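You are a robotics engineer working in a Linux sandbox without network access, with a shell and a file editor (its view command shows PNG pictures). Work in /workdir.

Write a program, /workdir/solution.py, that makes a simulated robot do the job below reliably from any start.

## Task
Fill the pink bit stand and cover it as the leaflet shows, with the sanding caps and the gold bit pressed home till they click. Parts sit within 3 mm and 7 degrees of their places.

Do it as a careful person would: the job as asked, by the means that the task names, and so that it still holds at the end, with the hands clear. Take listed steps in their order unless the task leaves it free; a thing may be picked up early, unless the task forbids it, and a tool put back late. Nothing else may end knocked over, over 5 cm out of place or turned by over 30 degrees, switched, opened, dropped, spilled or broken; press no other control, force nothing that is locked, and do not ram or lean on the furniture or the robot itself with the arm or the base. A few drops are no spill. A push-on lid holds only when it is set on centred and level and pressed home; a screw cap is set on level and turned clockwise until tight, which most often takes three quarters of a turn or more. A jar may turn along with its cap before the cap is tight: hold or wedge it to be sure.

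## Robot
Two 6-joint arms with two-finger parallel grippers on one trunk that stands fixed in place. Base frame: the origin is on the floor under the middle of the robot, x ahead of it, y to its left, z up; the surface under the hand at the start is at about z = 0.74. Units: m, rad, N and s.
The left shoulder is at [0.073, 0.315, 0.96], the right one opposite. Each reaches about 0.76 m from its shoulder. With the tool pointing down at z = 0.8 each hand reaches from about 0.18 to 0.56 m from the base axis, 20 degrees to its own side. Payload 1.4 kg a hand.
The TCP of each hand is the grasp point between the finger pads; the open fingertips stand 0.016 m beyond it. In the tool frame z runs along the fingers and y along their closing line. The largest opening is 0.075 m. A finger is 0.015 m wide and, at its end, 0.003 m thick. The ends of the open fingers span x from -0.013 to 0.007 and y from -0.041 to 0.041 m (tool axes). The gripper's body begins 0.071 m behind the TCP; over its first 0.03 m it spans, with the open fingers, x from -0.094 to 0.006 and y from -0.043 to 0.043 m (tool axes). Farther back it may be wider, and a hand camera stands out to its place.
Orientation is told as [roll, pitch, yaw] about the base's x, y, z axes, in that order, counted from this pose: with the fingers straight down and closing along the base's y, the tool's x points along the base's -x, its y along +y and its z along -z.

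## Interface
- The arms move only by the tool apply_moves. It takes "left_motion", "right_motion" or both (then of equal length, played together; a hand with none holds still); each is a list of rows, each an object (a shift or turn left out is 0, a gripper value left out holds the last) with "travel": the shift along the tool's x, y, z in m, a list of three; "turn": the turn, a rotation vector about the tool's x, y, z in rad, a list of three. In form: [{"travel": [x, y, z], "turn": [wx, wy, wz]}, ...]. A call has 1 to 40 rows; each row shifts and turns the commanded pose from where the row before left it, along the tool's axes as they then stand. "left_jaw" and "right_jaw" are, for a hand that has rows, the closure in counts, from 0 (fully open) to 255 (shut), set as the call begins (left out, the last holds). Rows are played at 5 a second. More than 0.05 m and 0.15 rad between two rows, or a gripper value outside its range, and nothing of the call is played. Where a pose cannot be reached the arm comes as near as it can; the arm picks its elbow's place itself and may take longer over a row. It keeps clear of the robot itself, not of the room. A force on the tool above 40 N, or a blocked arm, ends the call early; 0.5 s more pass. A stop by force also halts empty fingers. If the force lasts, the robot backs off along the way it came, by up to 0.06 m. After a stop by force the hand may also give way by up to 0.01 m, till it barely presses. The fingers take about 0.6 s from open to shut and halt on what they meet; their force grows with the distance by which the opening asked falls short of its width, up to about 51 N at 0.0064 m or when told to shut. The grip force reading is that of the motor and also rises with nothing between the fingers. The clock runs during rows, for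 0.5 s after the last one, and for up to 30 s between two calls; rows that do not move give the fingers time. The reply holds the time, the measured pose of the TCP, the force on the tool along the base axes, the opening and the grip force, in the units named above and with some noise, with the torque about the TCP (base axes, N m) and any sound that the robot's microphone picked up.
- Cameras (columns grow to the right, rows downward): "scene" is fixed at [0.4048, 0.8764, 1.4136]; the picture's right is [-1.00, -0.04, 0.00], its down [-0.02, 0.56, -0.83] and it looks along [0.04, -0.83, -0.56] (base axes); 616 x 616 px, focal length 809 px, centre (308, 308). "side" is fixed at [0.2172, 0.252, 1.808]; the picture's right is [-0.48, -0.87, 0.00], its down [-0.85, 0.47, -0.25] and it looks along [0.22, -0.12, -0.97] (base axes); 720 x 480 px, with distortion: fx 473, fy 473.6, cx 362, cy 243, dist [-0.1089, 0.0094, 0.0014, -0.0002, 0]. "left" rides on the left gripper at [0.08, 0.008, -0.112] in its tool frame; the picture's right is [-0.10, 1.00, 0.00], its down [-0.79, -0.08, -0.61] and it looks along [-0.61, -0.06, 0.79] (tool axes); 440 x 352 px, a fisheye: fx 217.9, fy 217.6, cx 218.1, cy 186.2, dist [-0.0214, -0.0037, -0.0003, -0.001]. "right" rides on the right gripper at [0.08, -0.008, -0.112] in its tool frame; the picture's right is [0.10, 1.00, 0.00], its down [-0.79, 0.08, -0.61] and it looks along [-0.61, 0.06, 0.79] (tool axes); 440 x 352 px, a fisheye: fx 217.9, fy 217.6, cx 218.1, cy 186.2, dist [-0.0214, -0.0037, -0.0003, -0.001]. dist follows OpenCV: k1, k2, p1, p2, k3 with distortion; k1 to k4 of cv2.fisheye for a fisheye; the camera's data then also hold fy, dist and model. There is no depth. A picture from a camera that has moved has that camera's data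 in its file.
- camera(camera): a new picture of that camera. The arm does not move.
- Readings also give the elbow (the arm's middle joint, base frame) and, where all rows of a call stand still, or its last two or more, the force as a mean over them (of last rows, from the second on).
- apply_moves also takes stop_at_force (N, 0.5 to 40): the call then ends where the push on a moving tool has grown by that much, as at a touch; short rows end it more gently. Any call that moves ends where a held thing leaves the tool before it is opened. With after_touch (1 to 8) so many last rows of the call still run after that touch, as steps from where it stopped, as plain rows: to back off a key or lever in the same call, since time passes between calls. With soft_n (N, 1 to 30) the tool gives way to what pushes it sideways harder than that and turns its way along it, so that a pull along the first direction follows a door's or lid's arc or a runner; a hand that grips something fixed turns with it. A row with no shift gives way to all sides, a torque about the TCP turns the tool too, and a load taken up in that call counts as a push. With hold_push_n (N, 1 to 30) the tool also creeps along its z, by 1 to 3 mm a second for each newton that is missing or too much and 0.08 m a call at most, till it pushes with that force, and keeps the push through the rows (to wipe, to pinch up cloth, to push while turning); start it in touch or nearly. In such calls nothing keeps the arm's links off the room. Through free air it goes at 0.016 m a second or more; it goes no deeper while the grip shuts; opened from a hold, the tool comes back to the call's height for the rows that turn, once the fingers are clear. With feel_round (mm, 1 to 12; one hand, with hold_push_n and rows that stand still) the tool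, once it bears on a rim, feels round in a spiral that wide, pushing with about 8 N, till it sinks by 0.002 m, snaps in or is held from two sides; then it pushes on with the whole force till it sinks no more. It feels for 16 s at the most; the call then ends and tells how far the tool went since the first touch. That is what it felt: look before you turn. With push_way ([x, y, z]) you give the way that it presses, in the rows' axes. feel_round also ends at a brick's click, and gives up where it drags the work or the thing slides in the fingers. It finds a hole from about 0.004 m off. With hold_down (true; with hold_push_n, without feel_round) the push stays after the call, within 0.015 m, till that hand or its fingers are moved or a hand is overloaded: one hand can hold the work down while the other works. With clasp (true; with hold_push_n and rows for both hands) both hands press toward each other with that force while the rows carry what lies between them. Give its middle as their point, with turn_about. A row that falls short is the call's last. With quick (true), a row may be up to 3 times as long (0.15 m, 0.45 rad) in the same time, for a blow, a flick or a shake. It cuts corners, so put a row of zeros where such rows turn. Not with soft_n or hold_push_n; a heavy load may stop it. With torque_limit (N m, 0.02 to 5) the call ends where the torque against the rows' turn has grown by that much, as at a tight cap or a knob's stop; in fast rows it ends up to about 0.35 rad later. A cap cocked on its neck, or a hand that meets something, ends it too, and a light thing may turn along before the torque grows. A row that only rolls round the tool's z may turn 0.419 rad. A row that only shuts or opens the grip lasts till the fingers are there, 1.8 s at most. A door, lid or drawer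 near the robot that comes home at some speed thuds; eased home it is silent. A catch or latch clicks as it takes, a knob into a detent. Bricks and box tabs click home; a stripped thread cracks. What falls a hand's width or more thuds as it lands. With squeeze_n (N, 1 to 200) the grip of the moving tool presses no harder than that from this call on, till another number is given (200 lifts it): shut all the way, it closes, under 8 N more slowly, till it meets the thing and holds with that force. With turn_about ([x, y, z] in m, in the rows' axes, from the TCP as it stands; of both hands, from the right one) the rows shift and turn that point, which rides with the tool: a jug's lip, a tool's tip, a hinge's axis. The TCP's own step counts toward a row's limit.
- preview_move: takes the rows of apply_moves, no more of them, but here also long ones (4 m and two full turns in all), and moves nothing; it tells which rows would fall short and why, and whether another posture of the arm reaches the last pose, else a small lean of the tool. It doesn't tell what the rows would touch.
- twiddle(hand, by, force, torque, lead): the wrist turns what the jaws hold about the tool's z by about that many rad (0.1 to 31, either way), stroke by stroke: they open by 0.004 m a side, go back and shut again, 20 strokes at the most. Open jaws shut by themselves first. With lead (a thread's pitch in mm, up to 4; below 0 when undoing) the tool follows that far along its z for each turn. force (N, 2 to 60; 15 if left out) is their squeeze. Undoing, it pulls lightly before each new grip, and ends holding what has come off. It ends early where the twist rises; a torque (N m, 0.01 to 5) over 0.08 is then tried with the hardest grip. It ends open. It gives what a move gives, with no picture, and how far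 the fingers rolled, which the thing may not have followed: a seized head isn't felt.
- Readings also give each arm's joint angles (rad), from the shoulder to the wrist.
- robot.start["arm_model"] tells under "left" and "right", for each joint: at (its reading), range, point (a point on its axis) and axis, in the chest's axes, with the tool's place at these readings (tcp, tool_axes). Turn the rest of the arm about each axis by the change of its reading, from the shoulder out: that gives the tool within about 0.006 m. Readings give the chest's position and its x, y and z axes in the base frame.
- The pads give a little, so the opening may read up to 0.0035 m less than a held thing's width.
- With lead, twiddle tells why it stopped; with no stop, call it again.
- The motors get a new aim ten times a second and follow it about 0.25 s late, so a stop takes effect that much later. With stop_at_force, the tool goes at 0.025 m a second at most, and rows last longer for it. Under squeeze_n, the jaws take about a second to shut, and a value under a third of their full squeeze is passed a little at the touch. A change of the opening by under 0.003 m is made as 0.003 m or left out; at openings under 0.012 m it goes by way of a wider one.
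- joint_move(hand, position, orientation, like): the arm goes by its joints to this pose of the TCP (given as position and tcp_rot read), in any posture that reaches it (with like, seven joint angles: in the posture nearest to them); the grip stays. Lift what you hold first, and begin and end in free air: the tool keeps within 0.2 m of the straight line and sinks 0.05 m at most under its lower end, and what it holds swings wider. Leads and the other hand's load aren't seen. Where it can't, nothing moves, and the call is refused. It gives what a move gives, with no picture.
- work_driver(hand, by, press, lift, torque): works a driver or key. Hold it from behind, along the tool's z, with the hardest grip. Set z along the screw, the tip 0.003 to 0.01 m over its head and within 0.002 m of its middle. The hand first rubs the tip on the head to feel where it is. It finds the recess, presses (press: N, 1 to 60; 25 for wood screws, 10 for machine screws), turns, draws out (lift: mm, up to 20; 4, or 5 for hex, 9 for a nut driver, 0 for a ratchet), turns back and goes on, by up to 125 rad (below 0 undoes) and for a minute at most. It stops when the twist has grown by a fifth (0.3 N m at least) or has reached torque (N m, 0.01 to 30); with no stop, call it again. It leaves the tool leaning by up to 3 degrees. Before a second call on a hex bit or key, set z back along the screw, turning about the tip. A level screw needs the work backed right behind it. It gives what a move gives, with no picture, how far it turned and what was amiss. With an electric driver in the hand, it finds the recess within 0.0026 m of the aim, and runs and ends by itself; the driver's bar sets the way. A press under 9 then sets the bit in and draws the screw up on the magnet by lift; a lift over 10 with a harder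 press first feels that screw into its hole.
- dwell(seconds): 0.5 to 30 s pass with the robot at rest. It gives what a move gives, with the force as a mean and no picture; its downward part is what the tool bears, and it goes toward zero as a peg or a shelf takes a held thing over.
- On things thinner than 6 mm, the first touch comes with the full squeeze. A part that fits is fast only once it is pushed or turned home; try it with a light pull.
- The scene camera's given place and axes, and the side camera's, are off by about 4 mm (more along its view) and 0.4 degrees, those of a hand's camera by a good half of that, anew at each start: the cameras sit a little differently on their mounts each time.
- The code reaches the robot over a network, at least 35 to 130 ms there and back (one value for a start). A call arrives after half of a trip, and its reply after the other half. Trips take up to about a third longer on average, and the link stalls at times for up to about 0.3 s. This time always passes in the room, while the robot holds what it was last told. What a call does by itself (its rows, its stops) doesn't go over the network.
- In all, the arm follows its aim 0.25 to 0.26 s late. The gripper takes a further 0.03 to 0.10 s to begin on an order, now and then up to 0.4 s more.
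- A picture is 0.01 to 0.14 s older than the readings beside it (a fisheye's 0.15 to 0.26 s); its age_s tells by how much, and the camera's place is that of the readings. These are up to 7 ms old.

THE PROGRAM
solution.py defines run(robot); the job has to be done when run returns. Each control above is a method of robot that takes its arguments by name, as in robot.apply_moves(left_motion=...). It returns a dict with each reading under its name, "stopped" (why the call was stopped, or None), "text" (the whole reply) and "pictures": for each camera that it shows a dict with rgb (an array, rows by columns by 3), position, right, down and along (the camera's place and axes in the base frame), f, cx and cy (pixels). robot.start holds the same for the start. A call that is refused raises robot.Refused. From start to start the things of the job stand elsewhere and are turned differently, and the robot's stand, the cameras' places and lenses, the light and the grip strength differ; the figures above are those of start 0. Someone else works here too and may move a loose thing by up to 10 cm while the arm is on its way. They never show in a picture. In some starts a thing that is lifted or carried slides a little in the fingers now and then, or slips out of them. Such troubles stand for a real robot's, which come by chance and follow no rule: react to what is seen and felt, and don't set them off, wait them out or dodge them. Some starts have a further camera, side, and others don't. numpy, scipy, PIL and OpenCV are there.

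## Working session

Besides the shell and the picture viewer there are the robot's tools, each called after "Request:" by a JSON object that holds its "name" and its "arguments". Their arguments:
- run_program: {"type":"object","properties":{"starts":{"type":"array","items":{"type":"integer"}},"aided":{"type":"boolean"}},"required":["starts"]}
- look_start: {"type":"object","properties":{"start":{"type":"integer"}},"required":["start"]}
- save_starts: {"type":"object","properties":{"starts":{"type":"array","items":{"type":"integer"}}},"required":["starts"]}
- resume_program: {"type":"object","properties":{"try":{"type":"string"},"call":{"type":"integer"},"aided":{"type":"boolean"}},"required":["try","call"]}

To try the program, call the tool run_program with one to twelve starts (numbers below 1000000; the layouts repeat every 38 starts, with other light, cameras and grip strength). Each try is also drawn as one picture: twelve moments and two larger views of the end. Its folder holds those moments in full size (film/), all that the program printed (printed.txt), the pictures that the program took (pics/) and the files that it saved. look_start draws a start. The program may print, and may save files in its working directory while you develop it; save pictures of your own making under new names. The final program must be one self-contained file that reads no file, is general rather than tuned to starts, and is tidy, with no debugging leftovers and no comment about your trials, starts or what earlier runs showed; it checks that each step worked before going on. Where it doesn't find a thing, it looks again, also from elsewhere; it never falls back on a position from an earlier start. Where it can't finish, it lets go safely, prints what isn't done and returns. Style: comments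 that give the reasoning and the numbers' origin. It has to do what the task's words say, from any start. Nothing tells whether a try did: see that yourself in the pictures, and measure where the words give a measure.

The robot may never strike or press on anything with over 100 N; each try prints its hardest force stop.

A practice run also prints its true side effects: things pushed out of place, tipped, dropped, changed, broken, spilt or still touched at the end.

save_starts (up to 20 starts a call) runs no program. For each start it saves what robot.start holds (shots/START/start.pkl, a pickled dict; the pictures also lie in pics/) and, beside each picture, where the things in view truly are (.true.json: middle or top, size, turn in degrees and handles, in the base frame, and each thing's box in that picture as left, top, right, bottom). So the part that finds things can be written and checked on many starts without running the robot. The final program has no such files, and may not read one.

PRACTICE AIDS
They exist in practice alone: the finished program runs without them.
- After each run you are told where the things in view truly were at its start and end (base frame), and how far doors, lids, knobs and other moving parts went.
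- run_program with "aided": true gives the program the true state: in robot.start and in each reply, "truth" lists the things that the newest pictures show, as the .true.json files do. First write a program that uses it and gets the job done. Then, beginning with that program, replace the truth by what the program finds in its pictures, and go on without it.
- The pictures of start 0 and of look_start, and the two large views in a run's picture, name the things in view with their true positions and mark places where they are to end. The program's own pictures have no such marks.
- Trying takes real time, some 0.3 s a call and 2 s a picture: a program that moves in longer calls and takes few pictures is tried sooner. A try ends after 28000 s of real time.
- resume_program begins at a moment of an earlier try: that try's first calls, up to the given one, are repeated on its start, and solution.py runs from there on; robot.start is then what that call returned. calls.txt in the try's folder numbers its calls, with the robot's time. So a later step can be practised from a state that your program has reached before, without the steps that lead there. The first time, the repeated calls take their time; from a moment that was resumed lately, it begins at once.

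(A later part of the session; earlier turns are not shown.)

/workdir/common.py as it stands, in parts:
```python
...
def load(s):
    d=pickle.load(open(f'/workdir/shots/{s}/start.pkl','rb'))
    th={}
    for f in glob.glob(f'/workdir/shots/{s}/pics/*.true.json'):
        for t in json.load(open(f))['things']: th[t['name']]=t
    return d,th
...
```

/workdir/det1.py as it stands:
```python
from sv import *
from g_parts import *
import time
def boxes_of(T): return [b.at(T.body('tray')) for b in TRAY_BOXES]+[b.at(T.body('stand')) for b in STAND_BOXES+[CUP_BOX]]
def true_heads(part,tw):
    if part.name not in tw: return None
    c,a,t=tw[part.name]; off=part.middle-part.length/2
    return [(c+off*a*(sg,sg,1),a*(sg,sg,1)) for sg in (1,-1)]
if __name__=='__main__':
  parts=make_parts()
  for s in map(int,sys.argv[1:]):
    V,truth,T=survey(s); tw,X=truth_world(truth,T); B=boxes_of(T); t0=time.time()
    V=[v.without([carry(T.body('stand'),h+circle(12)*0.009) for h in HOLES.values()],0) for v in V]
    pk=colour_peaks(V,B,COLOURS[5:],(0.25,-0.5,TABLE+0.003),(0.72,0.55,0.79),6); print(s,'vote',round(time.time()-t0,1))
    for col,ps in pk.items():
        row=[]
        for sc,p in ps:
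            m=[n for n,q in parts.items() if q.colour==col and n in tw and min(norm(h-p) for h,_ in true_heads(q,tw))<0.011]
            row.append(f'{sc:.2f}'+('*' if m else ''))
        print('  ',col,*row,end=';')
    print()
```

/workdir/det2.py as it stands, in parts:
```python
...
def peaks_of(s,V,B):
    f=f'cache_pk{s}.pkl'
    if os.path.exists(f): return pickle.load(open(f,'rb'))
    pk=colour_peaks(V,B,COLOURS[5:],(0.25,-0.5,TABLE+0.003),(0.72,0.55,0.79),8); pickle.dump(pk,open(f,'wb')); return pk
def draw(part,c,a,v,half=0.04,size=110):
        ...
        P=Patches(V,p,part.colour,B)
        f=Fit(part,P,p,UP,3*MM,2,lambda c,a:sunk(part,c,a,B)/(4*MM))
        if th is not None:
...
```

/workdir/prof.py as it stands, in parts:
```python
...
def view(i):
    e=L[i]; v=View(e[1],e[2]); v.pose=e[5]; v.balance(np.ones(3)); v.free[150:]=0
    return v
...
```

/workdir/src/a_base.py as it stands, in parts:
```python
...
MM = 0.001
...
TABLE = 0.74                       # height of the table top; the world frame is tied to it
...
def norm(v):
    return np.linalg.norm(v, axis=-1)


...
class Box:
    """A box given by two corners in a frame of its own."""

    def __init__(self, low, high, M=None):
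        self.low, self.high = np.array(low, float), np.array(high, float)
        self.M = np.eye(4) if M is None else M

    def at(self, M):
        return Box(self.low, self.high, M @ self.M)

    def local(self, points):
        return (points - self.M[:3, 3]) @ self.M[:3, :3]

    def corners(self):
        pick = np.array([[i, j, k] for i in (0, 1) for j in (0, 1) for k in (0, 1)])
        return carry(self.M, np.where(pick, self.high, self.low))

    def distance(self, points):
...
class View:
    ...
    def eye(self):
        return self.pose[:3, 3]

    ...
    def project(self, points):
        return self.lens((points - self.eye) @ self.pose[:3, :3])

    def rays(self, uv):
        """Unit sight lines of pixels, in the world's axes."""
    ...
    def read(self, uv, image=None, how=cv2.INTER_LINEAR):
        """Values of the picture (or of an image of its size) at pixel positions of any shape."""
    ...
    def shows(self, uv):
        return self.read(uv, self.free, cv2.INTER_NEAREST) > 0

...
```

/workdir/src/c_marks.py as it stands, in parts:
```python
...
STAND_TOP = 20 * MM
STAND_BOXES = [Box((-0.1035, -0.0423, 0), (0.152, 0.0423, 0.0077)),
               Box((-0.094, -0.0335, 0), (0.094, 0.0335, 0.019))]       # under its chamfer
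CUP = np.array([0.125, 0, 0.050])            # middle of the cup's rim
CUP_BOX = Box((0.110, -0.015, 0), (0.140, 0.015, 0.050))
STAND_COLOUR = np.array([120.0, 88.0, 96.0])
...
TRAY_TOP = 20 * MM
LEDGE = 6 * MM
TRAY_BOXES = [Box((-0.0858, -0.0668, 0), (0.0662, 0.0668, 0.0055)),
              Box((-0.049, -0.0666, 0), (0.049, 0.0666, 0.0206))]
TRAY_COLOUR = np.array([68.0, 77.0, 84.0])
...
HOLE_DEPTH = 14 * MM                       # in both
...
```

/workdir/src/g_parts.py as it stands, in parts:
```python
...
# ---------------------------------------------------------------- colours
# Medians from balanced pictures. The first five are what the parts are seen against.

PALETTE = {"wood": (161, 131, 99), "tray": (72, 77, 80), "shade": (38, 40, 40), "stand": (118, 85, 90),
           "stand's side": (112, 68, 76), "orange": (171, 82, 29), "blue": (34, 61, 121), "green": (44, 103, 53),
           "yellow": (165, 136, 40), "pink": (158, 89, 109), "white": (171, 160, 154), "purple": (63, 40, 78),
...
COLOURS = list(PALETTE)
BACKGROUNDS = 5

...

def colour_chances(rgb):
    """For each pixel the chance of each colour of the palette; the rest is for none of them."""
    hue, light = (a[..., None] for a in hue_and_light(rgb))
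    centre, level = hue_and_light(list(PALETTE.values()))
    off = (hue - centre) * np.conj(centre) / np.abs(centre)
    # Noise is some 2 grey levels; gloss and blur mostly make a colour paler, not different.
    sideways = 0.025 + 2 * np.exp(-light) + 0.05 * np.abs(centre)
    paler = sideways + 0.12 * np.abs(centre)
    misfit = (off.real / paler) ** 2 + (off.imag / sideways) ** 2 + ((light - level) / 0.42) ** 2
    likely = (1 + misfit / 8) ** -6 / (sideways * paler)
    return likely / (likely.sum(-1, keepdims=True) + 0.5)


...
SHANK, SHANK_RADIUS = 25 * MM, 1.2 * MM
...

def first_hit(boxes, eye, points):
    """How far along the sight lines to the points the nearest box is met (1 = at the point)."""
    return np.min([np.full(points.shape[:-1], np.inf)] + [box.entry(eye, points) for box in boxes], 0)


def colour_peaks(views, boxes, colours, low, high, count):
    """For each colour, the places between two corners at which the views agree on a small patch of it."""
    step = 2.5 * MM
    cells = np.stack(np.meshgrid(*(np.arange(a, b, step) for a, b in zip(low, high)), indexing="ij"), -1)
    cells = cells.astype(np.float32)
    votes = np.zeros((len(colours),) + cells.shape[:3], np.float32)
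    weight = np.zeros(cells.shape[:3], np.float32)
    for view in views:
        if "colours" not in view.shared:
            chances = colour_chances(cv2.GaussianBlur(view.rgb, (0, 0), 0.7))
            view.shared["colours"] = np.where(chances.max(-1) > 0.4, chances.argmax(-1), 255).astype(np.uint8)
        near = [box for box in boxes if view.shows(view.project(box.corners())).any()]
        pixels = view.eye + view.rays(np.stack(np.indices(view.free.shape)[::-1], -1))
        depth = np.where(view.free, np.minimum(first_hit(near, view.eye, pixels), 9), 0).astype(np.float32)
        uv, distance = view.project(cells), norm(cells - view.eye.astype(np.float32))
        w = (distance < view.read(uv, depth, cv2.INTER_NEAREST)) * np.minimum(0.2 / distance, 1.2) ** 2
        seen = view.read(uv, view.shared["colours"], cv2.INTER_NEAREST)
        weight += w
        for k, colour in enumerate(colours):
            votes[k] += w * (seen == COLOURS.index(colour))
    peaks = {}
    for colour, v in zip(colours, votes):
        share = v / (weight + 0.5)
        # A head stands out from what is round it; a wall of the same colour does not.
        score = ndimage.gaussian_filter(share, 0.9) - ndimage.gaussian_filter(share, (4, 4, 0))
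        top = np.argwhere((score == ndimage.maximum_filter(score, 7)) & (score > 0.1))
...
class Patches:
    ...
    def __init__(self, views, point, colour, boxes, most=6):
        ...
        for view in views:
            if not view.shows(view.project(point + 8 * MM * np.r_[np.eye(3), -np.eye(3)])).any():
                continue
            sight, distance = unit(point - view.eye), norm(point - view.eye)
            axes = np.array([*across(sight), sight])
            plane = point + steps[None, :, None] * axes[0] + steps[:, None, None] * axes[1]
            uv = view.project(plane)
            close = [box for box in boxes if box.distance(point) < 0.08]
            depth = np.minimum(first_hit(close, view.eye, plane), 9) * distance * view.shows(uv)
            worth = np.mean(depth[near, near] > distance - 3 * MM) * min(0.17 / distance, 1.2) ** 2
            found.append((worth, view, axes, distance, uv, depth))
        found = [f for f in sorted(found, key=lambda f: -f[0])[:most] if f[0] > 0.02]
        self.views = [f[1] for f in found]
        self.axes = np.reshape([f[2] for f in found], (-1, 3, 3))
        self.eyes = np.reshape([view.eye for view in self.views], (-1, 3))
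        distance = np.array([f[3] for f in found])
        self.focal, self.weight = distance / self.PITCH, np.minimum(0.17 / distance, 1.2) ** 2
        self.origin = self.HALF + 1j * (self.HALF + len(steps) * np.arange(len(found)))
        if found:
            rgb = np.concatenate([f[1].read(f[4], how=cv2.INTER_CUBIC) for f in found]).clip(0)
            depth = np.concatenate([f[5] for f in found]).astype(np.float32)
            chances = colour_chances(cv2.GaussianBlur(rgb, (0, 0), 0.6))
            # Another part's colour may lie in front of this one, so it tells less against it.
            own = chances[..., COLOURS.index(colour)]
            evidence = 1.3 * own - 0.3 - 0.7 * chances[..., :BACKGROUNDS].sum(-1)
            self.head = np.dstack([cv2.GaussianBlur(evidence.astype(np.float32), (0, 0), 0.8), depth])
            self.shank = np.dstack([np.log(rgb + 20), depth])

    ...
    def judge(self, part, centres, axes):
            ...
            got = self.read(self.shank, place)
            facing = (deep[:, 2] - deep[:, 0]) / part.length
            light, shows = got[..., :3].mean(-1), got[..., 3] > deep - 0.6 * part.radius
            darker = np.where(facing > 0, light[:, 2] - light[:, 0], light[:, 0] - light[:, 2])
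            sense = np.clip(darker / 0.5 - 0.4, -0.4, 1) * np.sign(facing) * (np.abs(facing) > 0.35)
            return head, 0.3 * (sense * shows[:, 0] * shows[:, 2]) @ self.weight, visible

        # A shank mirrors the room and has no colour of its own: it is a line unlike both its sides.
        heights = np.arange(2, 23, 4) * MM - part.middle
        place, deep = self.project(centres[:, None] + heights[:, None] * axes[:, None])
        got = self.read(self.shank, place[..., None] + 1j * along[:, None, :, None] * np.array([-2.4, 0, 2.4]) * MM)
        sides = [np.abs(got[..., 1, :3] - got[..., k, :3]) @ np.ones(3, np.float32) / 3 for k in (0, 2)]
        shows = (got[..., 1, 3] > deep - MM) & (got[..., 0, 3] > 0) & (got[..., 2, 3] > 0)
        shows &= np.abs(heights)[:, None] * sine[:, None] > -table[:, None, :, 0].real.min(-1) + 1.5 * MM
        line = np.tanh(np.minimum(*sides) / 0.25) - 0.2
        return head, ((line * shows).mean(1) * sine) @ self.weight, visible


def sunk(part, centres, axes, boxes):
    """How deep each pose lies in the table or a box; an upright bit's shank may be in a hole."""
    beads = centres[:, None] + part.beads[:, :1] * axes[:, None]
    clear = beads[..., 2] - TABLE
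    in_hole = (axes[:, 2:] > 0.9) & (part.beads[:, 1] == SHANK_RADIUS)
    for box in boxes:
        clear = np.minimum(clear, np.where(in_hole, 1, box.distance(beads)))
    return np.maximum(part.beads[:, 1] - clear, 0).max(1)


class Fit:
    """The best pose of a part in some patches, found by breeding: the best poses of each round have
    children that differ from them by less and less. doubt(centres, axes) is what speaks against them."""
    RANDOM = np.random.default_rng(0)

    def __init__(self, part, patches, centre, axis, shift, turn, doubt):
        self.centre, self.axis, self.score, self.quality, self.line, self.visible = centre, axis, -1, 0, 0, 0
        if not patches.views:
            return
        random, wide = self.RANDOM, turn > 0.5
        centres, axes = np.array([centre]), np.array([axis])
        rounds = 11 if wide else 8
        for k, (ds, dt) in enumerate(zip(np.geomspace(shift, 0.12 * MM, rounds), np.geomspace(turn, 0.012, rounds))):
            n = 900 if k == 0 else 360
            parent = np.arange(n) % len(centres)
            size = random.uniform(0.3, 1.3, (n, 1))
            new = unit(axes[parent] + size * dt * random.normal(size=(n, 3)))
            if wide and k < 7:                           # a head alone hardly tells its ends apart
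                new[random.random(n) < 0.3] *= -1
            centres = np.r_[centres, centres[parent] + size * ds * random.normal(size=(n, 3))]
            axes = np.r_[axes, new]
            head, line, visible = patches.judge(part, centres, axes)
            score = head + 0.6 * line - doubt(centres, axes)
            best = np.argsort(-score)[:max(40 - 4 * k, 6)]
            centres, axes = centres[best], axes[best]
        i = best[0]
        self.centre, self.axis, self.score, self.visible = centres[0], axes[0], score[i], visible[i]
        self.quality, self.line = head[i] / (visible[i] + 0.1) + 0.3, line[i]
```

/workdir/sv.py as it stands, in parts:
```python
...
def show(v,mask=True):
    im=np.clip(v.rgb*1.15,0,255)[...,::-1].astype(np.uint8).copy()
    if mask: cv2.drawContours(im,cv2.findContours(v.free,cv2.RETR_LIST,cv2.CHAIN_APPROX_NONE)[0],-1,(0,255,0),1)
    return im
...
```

View /workdir/view/fit1.png

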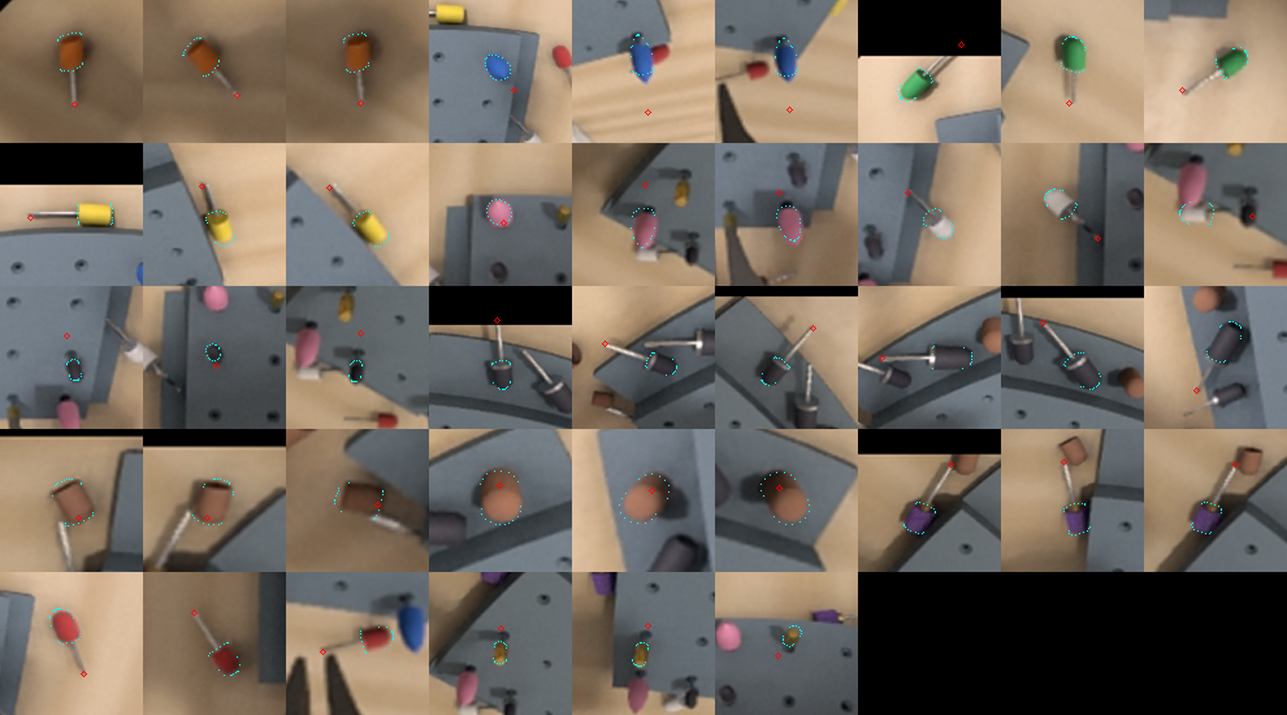

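View /workdir/view/fit3.png

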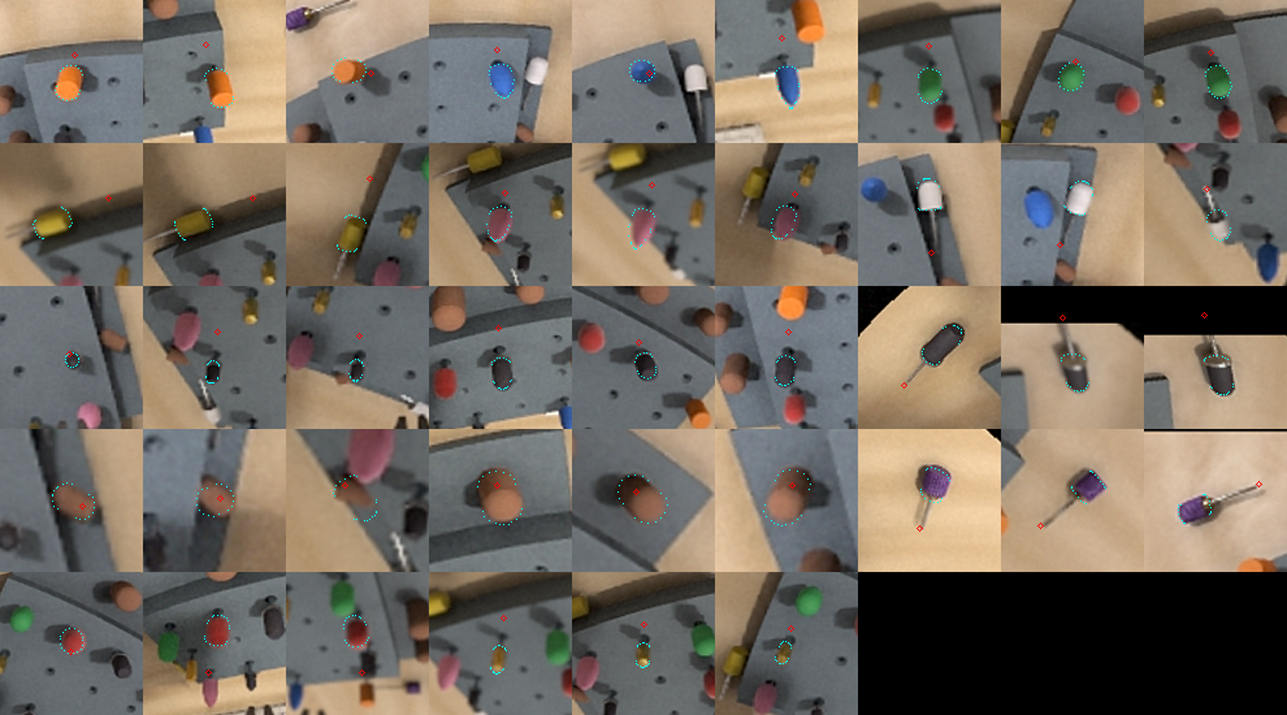

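```bash
cd /workdir && python - <<'EOF'
import re
p='src/a_base.py'; s=open(p).read()
s=s.replace('''    """A box given by two corners in a frame of its own."""

    def __init__(self, low, high, M=None):
        self.low, self.high = np.array(low, float), np.array(high, float)
        self.M = np.eye(4) if M is None else M

    def at(self, M):
        return Box(self.low, self.high, M @ self.M)
''','''    """A box given by two corners in a frame of its own."""

    def __init__(self, low, high, colour=None, M=np.eye(4)):
        self.low, self.high = np.array(low, float), np.array(high, float)
        self.colour, self.M = colour, M

    def at(self, M):
        return Box(self.low, self.high, self.colour, M @ self.M)
''')
open(p,'w').write(s)
p='src/c_marks.py'; s=open(p).read()
s=s.replace('''(0.152, 0.0423, 0.0077)),''','''(0.152, 0.0423, 0.0077), "stand"),''').replace('''(0.094, 0.0335, 0.019))]       #''','''(0.094, 0.0335, 0.019), "stand")]       #''').replace('''(0.140, 0.015, 0.050))''','''(0.140, 0.015, 0.050), "stand")''')
s=s.replace('''(0.0662, 0.0668, 0.0055)),''','''(0.0662, 0.0668, 0.0055), "tray"),''').replace('''(0.049, 0.0666, 0.0206))]''','''(0.049, 0.0666, 0.0206), "tray")]''')
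open(p,'w').write(s)
p='src/g_parts.py'; s=open(p).read()
s=s.replace('''PALETTE = {"wood": (161, 131, 99), "tray": (72, 77, 80), "shade": (38, 40, 40), "stand": (118, 85, 90),
           "stand's side": (112, 68, 76),''','''PALETTE = {"wood": (161, 131, 99), "shaded wood": (84, 65, 46), "tray": (72, 77, 80), "shaded tray": (38, 40, 40),
           "stand": (118, 85, 90), "shaded stand": (112, 68, 76),''').replace('BACKGROUNDS = 5','BACKGROUNDS = 6').replace('first five','first six')
s=s.replace('''def colour_chances(rgb):
    """For each pixel the chance of each colour of the palette; the rest is for none of them."""''','''def colour_chances(rgb, behind):
    """For each pixel the chance of each colour of the palette; the rest is for none of them. The
    tray's and the stand's colours count only where behind says that these may show."""''')
s=s.replace('''    return likely / (likely.sum''','''    for colour, where in behind.items():
        likely[..., COLOURS.index(colour):COLOURS.index(colour) + 2] *= where[..., None]
    return likely / (likely.sum''')
s=s.replace('''def first_hit(boxes, eye, points):
    """How far along the sight lines to the points the nearest box is met (1 = at the point)."""
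    return np.min([np.full(points.shape[:-1], np.inf)] + [box.entry(eye, points) for box in boxes], 0)
''','''def backdrop(boxes, eye, points):
    """For an image of points: how far along the sight lines the nearest box is met (1 = at the
    point), and where the tray and the stand may show."""
    depth = np.full(points.shape[:2], 9, np.float32)
    behind = {colour: np.zeros(depth.shape, np.uint8) for colour in ("tray", "stand")}
    for box in boxes:
        entry = box.entry(eye, points)
        np.minimum(depth, entry, depth, casting="unsafe")
        if box.colour:
            behind[box.colour] |= cv2.dilate(np.uint8(entry < np.inf), np.ones((7, 7), np.uint8))
    return depth, behind
''')
s=s.replace('''        if "colours" not in view.shared:
            chances = colour_chances(cv2.GaussianBlur(view.rgb, (0, 0), 0.7))
            view.shared["colours"] = np.where(chances.max(-1) > 0.4, chances.argmax(-1), 255).astype(np.uint8)
        near = [box for box in boxes if view.shows(view.project(box.corners())).any()]
        pixels = view.eye + view.rays(np.stack(np.indices(view.free.shape)[::-1], -1))
        depth = np.where(view.free, np.minimum(first_hit(near, view.eye, pixels), 9), 0).astype(np.float32)
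        uv, distance = view.project(cells), norm(cells - view.eye.astype(np.float32))
        w = (distance < view.read(uv, depth, cv2.INTER_NEAREST)) * np.minimum(0.2 / distance, 1.2) ** 2
        seen = view.read(uv, view.shared["colours"], cv2.INTER_NEAREST)
''','''        if "colours" not in view.shared:
            pixels = view.eye + view.rays(np.stack(np.indices(view.free.shape)[::-1], -1))
            depth, behind = backdrop(boxes, view.eye, pixels)
            chances = colour_chances(cv2.GaussianBlur(view.rgb, (0, 0), 0.7), behind)
            view.shared["colours"] = np.dstack([np.where(chances.max(-1) > 0.4, chances.argmax(-1), -1), depth])
        uv, distance = view.project(cells), norm(cells - view.eye.astype(np.float32))
        seen, depth = np.moveaxis(view.read(uv, view.shared["colours"], cv2.INTER_NEAREST), -1, 0)
        w = (distance < depth) * view.shows(uv) * np.minimum(0.2 / distance, 1.2) ** 2
''')
s=s.replace('''            depth = np.minimum(first_hit(close, view.eye, plane), 9) * distance * view.shows(uv)
''','''            depth, behind = backdrop(close, view.eye, plane)
            depth *= distance * view.shows(uv)
''').replace("found.append((worth, view, axes, distance, uv, depth))","found.append((worth, view, axes, distance, uv, depth, behind))")
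s=s.replace('''            chances = colour_chances(cv2.GaussianBlur(rgb, (0, 0), 0.6))
''','''            behind = {name: np.concatenate([f[6][name] for f in found]) for name in behind}
            chances = colour_chances(cv2.GaussianBlur(rgb, (0, 0), 0.6), behind)
''')
s=s.replace('''        heights = np.arange(2, 23, 4) * MM - part.middle''','''        # It ends at the foot, which tells it from the long lines that edges and shadows make.
        heights = np.r_[-8, -4, 2:23:4] * MM - part.middle''')
s=s.replace('''        line = np.tanh(np.minimum(*sides) / 0.25) - 0.2
''','''        line = (np.tanh(np.minimum(*sides) / 0.25) - 0.2) * np.r_[-1.5, -1.5, [1.3] * 6][:, None]
''')
s=s.replace(s[s.index('def sunk('):s.index('class Fit')],'''def unrest(part, centres, axes, boxes):
    """What speaks against poses of a part at rest: it is sunk into the table or a box, or it floats
    (which it may, on another part). An upright bit's shank may be in a hole."""
    beads = centres[:, None] + part.beads[:, :1] * axes[:, None]
    clear = np.min([beads[..., 2] - TABLE] + [box.distance(beads) for box in boxes], 0) - part.beads[:, 1]
    shank = part.beads[:, 1] == SHANK_RADIUS
    in_hole = shank & (axes[:, 2:] > 0.9) & np.any(shank & (clear < -2 * MM), 1, keepdims=True)
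    gap = np.where(in_hole, beads[..., 2] - SHANK_RADIUS - (TABLE + TRAY_TOP - HOLE_DEPTH), clear).min(1)
    return np.maximum(-gap - 0.5 * MM, 0) / (4 * MM) + np.clip((gap - MM) / (12 * MM), 0, 0.5)


''')
open(p,'w').write(s)
EOF
sed -i 's/sunk(part,c,a,B)\/(4\*MM)/unrest(part,c,a,B)/; s/COLOURS\[5:\]/COLOURS[6:]/' det2.py det1.py; rm -f cache_pk*; python det2.py 1 2 3 4
```

```text
1 3.5 orange: 1.0mm 1d q0.47 l0.85 v2.3 | blue: 0.9mm 6d q0.65 l0.22 v3.3 | green: 0.8mm 3d q0.60 l0.67 v2.8 | yellow: 1.8mm 6d q0.50 l1.16 v2.4 | pink: 0.4mm 2d q0.59 l0.24 v3.6 | white: 1.1mm 10d q0.44 l0.34 v2.2 | small ma: 1.5mm 17d q0.46 l0.11 v3.6 | medium m: 1.0mm 2d q0.34 l2.18 v4.0 | large ma: 1.4mm 4d q0.33 l2.13 v4.0 | small ca: 0.8mm 11d q0.46 l0.42 v3.1 | medium c: 2.1mm 1d q0.53 l0.50 v4.2 | purple: 1.4mm 6d q0.45 l1.24 v2.7 | red: 1.1mm 2d q0.46 l0.75 v2.3
2 3.8 orange: 1.1mm 1d q0.49 l0.72 v2.4 | blue: 0.6mm 5d q0.64 l0.25 v3.5 | green: 0.3mm 3d q0.71 l0.30 v4.2 | yellow: 0.1mm 4d q0.55 l0.33 v4.1 | pink: 9.5mm 178d q0.49 l0.24 v3.6 | white: 0.3mm 2d q0.63 l0.32 v4.2 | small ma: 0.6mm 8d q0.39 l0.37 v3.5 | medium m: 3.0mm 14d q0.44 l1.35 v3.2 | large ma: 1.8mm 3d q0.60 l0.68 v2.4 | small ca: 1.6mm 3d q0.51 l0.47 v4.0 | medium c: 1.4mm 14d q0.40 l0.49 v2.1 | purple: 0.6mm 5d q0.58 l0.55 v3.6 | red: 0.7mm 3d q0.43 l0.65 v2.0
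3 3.6 orange: 0.8mm 8d q0.54 l0.10 v4.0 | blue: 0.6mm 5d q0.64 l0.28 v3.4 | green: 0.3mm 2d q0.72 l0.32 v4.8 | yellow: 1.7mm 4d q0.37 l0.72 v2.6 | pink: 0.5mm 2d q0.57 l0.32 v3.7 | white: 1.8mm 7d q0.52 l0.69 v2.1 | small ma: 1.4mm 15d q0.42 l0.43 v3.7 | medium m: 0.6mm 3d q0.48 l0.54 v4.3 | large ma: 2.6mm 11d q0.51 l1.14 v3.4 | small ca: 1.6mm 35d q0.37 l0.20 v2.0 | medium c: 2.1mm 2d q0.44 l0.45 v3.8 | purple: 1.3mm 4d q0.48 l1.01 v2.4 | red: 0.5mm 2d q0.51 l0.35 v4.5
4 3.6 orange: 0.4mm 2d q0.50 l0.38 v4.2 | blue: 1.2mm 2d q0.50 l0.74 v2.4 | green: 1.5mm 4d q0.59 l1.10 v2.8 | yellow: 0.3mm 3d q0.55 l0.37 v4.1 | pink: 1.5mm 0d q0.58 l0.67 v2.5 | white: 1.0mm 4d q0.53 l0.75 v2.5 | small ma: 1.6mm 18d q0.44 l0.35 v3.6 | medium m: 2.0mm 15d q0.54 l0.29 v3.3 | large ma: 1.3mm 4d q0.49 l0.36 v4.2 | small ca: 1.2mm 22d q0.44 l0.27 v2.3 | medium c: 2.1mm 2d q0.45 l0.46 v3.8 | purple: 1.2mm 0d q0.56 l1.35 v3.9 | red: 0.9mm 4d q0.46 l0.74 v1.9
```

```bash
cd /workdir && cat feas.py | head -60; python - <<'EOF'
import json,glob
t=json.load(open('shots/3/pics/000_scene.true.json')) if glob.glob('shots/3/pics/000_scene.true.json') else None
print(glob.glob('shots/3/*')); 
for x in (t if isinstance(t,list) else t.get('things',t)): print(x)
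EOF
```

```text
from dev2 import *
from common import load
ORDER=['orange','blue','green','yellow','pink','white','small mandrel','medium mandrel','large mandrel','purple','red']
TOP=dict(zip(ORDER,[42,47,42,42,47,42,39,43,48,43,41])); RAD=dict(zip(ORDER,[6,6,6,6,6,6,3.3,4.7,6.2,6,6.5]))
CAPT={'small mandrel':(43,5),'medium mandrel':(47,6.5),'large mandrel':(52,8)}
A={h:Arm(h) for h in HANDS}
def col(p,top,r,z0=25):
    return [np.r_[p[0],p[1],p[2]+z*MM,r*MM] for z in np.linspace(z0+r,top-r*0.6,3)]
res=[]
for s in range(38):
    d,th=load(s)
    if s==0: print({k:(v['centre'],v['size'],v.get('yaw',v.get('turn'))) for k,v in th.items() if 'cover' in k or 'stand' in k}, th['bit stand'].keys())
    st=th['bit stand']; yaw=st.get('yaw',st.get('turn'))*DEG
    S=flat_frame(*st['centre'][:2],yaw)@frame(None,(-0.0245,0,0))
    boxes=[b.at(S) for b in STAND_BOXES+[CUP_BOX]]
    ups=[np.array(t['centre']) for k,t in th.items() if any(o in k for o in ORDER) and t['tilt']<8]
    m=np.mean(ups,0); tx=0.49 if m[0]<0.515 else 0.54
    boxes.append(Box((tx-0.086,m[1]-0.07,TABLE),(tx+0.06,m[1]+0.07,TABLE+0.054)))
    c=th['clear dust cover']; boxes.append(Box((-0.097,-0.036,0),(0.097,0.036,0.08),flat_frame(*c['centre'][:2],c.get('yaw',c.get('turn'))*DEG)))
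    hp=th['drill handpiece']['centre']; boxes.append(Box((hp[0]-.012,hp[1]-.012,TABLE),(hp[0]+.012,hp[1]+.012,0.853)))
    boxes.append(Box((-1,-1,0),(1,1,TABLE)))
    row=[]
    for k,n in enumerate(ORDER):
        sph=[]
        for o in ORDER[:k]:
            t,r=CAPT[o] if (o in CAPT and k>8) else (TOP[o],RAD[o])
            sph+=col(carry(S,HOLES[o])-UP*0.014,t,r)
        sph=np.array(sph+[[0,0,0,0]])
        foot=carry(S,HOLES[n])-UP*0.010
        best=(-1,)
        w=2*RAD[n]*MM+0.006; pts=hand_points(w)
        for h in HANDS:
            az=azim(h,foot)+np.arange(-70,71,5)
            T=np.array([tool(foot+UP*(min(TOP[n]-4,36))*MM,a,55)@frame(None,(-0.001,0,-0.008)) for a in az])
            ok=leeway(A[h].angles(T))>0.08
            for M,a in zip(T[ok],az[ok]):
                c1=(hand_distance(carry(inverse(M),sph[:,:3]),w)-sph[:,3]).min()
                P=carry(M,pts); c2=min(b.distance(P).min() for b in boxes)
                if min(c1,c2)>best[0]: best=(min(c1,c2),h,a-azim(h,foot))
        row.append(round(best[0]*1e3))
    print(s,round(yaw/DEG),np.round(S[:2,3],2),row)
['shots/3/start.pkl', 'shots/3/pics']
{'name': 'bit stand', 'centre': [0.462, -0.069, 0.765], 'size': [0.255, 0.084, 0.05], 'yaw': 18.0, 'tilt': 0, 'foot_top_z': [0.74, 0.79], 'box': [177, 281, 314, 426]}
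{'name': 'orange polisher', 'centre': [0.468, 0.25, 0.766], 'size': [0.012, 0.012, 0.042], 'yaw': 67.0, 'tilt': 3, 'foot_top_z': [0.745, 0.788], 'box': [412, 473, 423, 489]}
{'name': 'blue polisher', 'centre': [0.522, 0.238, 0.769], 'size': [0.012, 0.012, 0.047], 'yaw': -90.0, 'tilt': 0, 'foot_top_z': [0.746, 0.793], 'box': [375, 498, 386, 513]}
{'name': 'green polisher', 'centre': [0.458, 0.142, 0.767], 'size': [0.012, 0.012, 0.042], 'yaw': -90.0, 'tilt': 0, 'foot_top_z': [0.746, 0.788], 'box': [353, 415, 362, 430]}
{'name': 'yellow polisher', 'centre': [0.537, 0.114, 0.746], 'size': [0.012, 0.012, 0.042], 'yaw': -94.0, 'tilt': 90, 'foot_top_z': [0.74, 0.752], 'box': [286, 446, 313, 469]}
{'name': 'pink polisher', 'centre': [0.522, 0.142, 0.769], 'size': [0.012, 0.012, 0.047], 'yaw': -90.0, 'tilt': 0, 'foot_top_z': [0.746, 0.793], 'box': [318, 446, 328, 461]}
{'name': 'white polisher', 'centre': [0.546, 0.217, 0.752], 'size': [0.012, 0.012, 0.042], 'yaw': 170.0, 'tilt': 90, 'foot_top_z': [0.744, 0.759], 'box': [342, 502, 365, 532]}
{'name': 'small mandrel', 'centre': [0.522, 0.174, 0.765], 'size': [0.009, 0.009, 0.039], 'yaw': -90.0, 'tilt': 0, 'foot_top_z': [0.746, 0.785], 'box': [337, 465, 345, 477]}
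{'name': 'medium mandrel', 'centre': [0.458, 0.206, 0.767], 'size': [0.012, 0.012, 0.043], 'yaw': -90.0, 'tilt': 0, 'foot_top_z': [0.746, 0.789], 'box': [390, 447, 400, 461]}
{'name': 'large mandrel', 'centre': [0.378, 0.11, 0.748], 'size': [0.015, 0.015, 0.048], 'yaw': 22.0, 'tilt': 93, 'foot_top_z': [0.737, 0.758], 'box': [363, 376, 394, 396]}
{'name': 'purple brush bit', 'centre': [0.449, 0.305, 0.746], 'size': [0.012, 0.012, 0.043], 'yaw': -98.0, 'tilt': 90, 'foot_top_z': [0.738, 0.753], 'box': [446, 499, 475, 524]}
{'name': 'red felt bit', 'centre': [0.458, 0.174, 0.766], 'size': [0.013, 0.013, 0.041], 'yaw': -90.0, 'tilt': 0, 'foot_top_z': [0.746, 0.787], 'box': [370, 431, 381, 445]}
{'name': 'drill handpiece', 'centre': [0.581, -0.23, 0.799], 'size': [0.02, 0.02, 0.106], 'yaw': -86.0, 'tilt': 0, 'foot_top_z': [0.746, 0.852], 'box': [101, 280, 125, 325]}
{'name': 'clear dust cover', 'centre': [0.452, -0.259, 0.783], 'size': [0.194, 0.072, 0.075], 'yaw': -151.0, 'tilt': 3, 'foot_top_z': [0.74, 0.827], 'box': [123, 212, 220, 326]}
{'name': 'small sanding cap', 'centre': [0.546, 0.176, 0.751], 'size': [0.01, 0.01, 0.015], 'yaw': 45.0, 'tilt': 90, 'foot_top_z': [0.745, 0.757], 'box': [322, 489, 334, 498]}
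{'name': 'medium sanding cap', 'centre': [0.422, 0.23, 0.755], 'size': [0.013, 0.013, 0.019], 'yaw': -90.0, 'tilt': 0, 'foot_top_z': [0.746, 0.765], 'box': [420, 449, 432, 464]}
```

```bash
cd /workdir && python sv.py 3 && cat common.py mont.py
```

```text
import pickle, json, glob, numpy as np, cv2
def load(s):
    d=pickle.load(open(f'/workdir/shots/{s}/start.pkl','rb'))
    th={}
    for f in glob.glob(f'/workdir/shots/{s}/pics/*.true.json'):
        for t in json.load(open(f))['things']: th[t['name']]=t
    return d,th
def project(p,X):
    X=np.asarray(X,float)
    R=np.array([p['right'],p['down'],p['along']])
    c=(X-np.array(p['position']))@R.T
    m=p.get('model')
    fy=p.get('fy',p['f'])
    if m=='fisheye':
        r=np.hypot(c[...,0],c[...,1]); t=np.arctan2(r,c[...,2]); k=p['dist']
        td=t*(1+k[0]*t**2+k[1]*t**4+k[2]*t**6+k[3]*t**8); s=td/np.maximum(r,1e-9)
        x,y=c[...,0]*s,c[...,1]*s
    else:
        x,y=c[...,0]/c[...,2],c[...,1]/c[...,2]
        if m=='radial':
            k1,k2,p1,p2,k3=p['dist']; r2=x*x+y*y; g=1+k1*r2+k2*r2**2+k3*r2**3
            x,y=x*g+2*p1*x*y+p2*(r2+2*x*x), y*g+p1*(r2+2*y*y)+2*p2*x*y
    return np.stack([p['f']*x+p['cx'],fy*y+p['cy']],-1)
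def ortho(p,x0,x1,y0,y1,z,res):
    xs=np.arange(x1,x0,-res); ys=np.arange(y1,y0,-res)
    X=np.stack(np.broadcast_arrays(xs[:,None],ys[None,:],z),-1)
    uv=project(p,X).astype(np.float32)
    return cv2.remap(p['rgb'],uv[...,0],uv[...,1],cv2.INTER_CUBIC)
import sys,cv2,numpy as np
# usage: mont.py out scale cols files...
out,sc,cols=sys.argv[1],float(sys.argv[2]),int(sys.argv[3]); ims=[]
for f in sys.argv[4:]:
    im=cv2.imread(f); im=cv2.resize(im,None,fx=sc,fy=sc,interpolation=cv2.INTER_CUBIC if sc>1 else cv2.INTER_AREA)
    cv2.putText(im,f.split('/')[-1][:-4],(5,18),0,0.6,(0,255,255),2); ims.append(im)
H=max(i.shape[0] for i in ims);W=max(i.shape[1] for i in ims)
ims=[cv2.copyMakeBorder(i,0,H-i.shape[0],0,W-i.shape[1],0) for i in ims]
while len(ims)%cols: ims.append(ims[0]*0)
cv2.imwrite(out,np.vstack([np.hstack(ims[i:i+cols]) for i in range(0,len(ims),cols)]))
```

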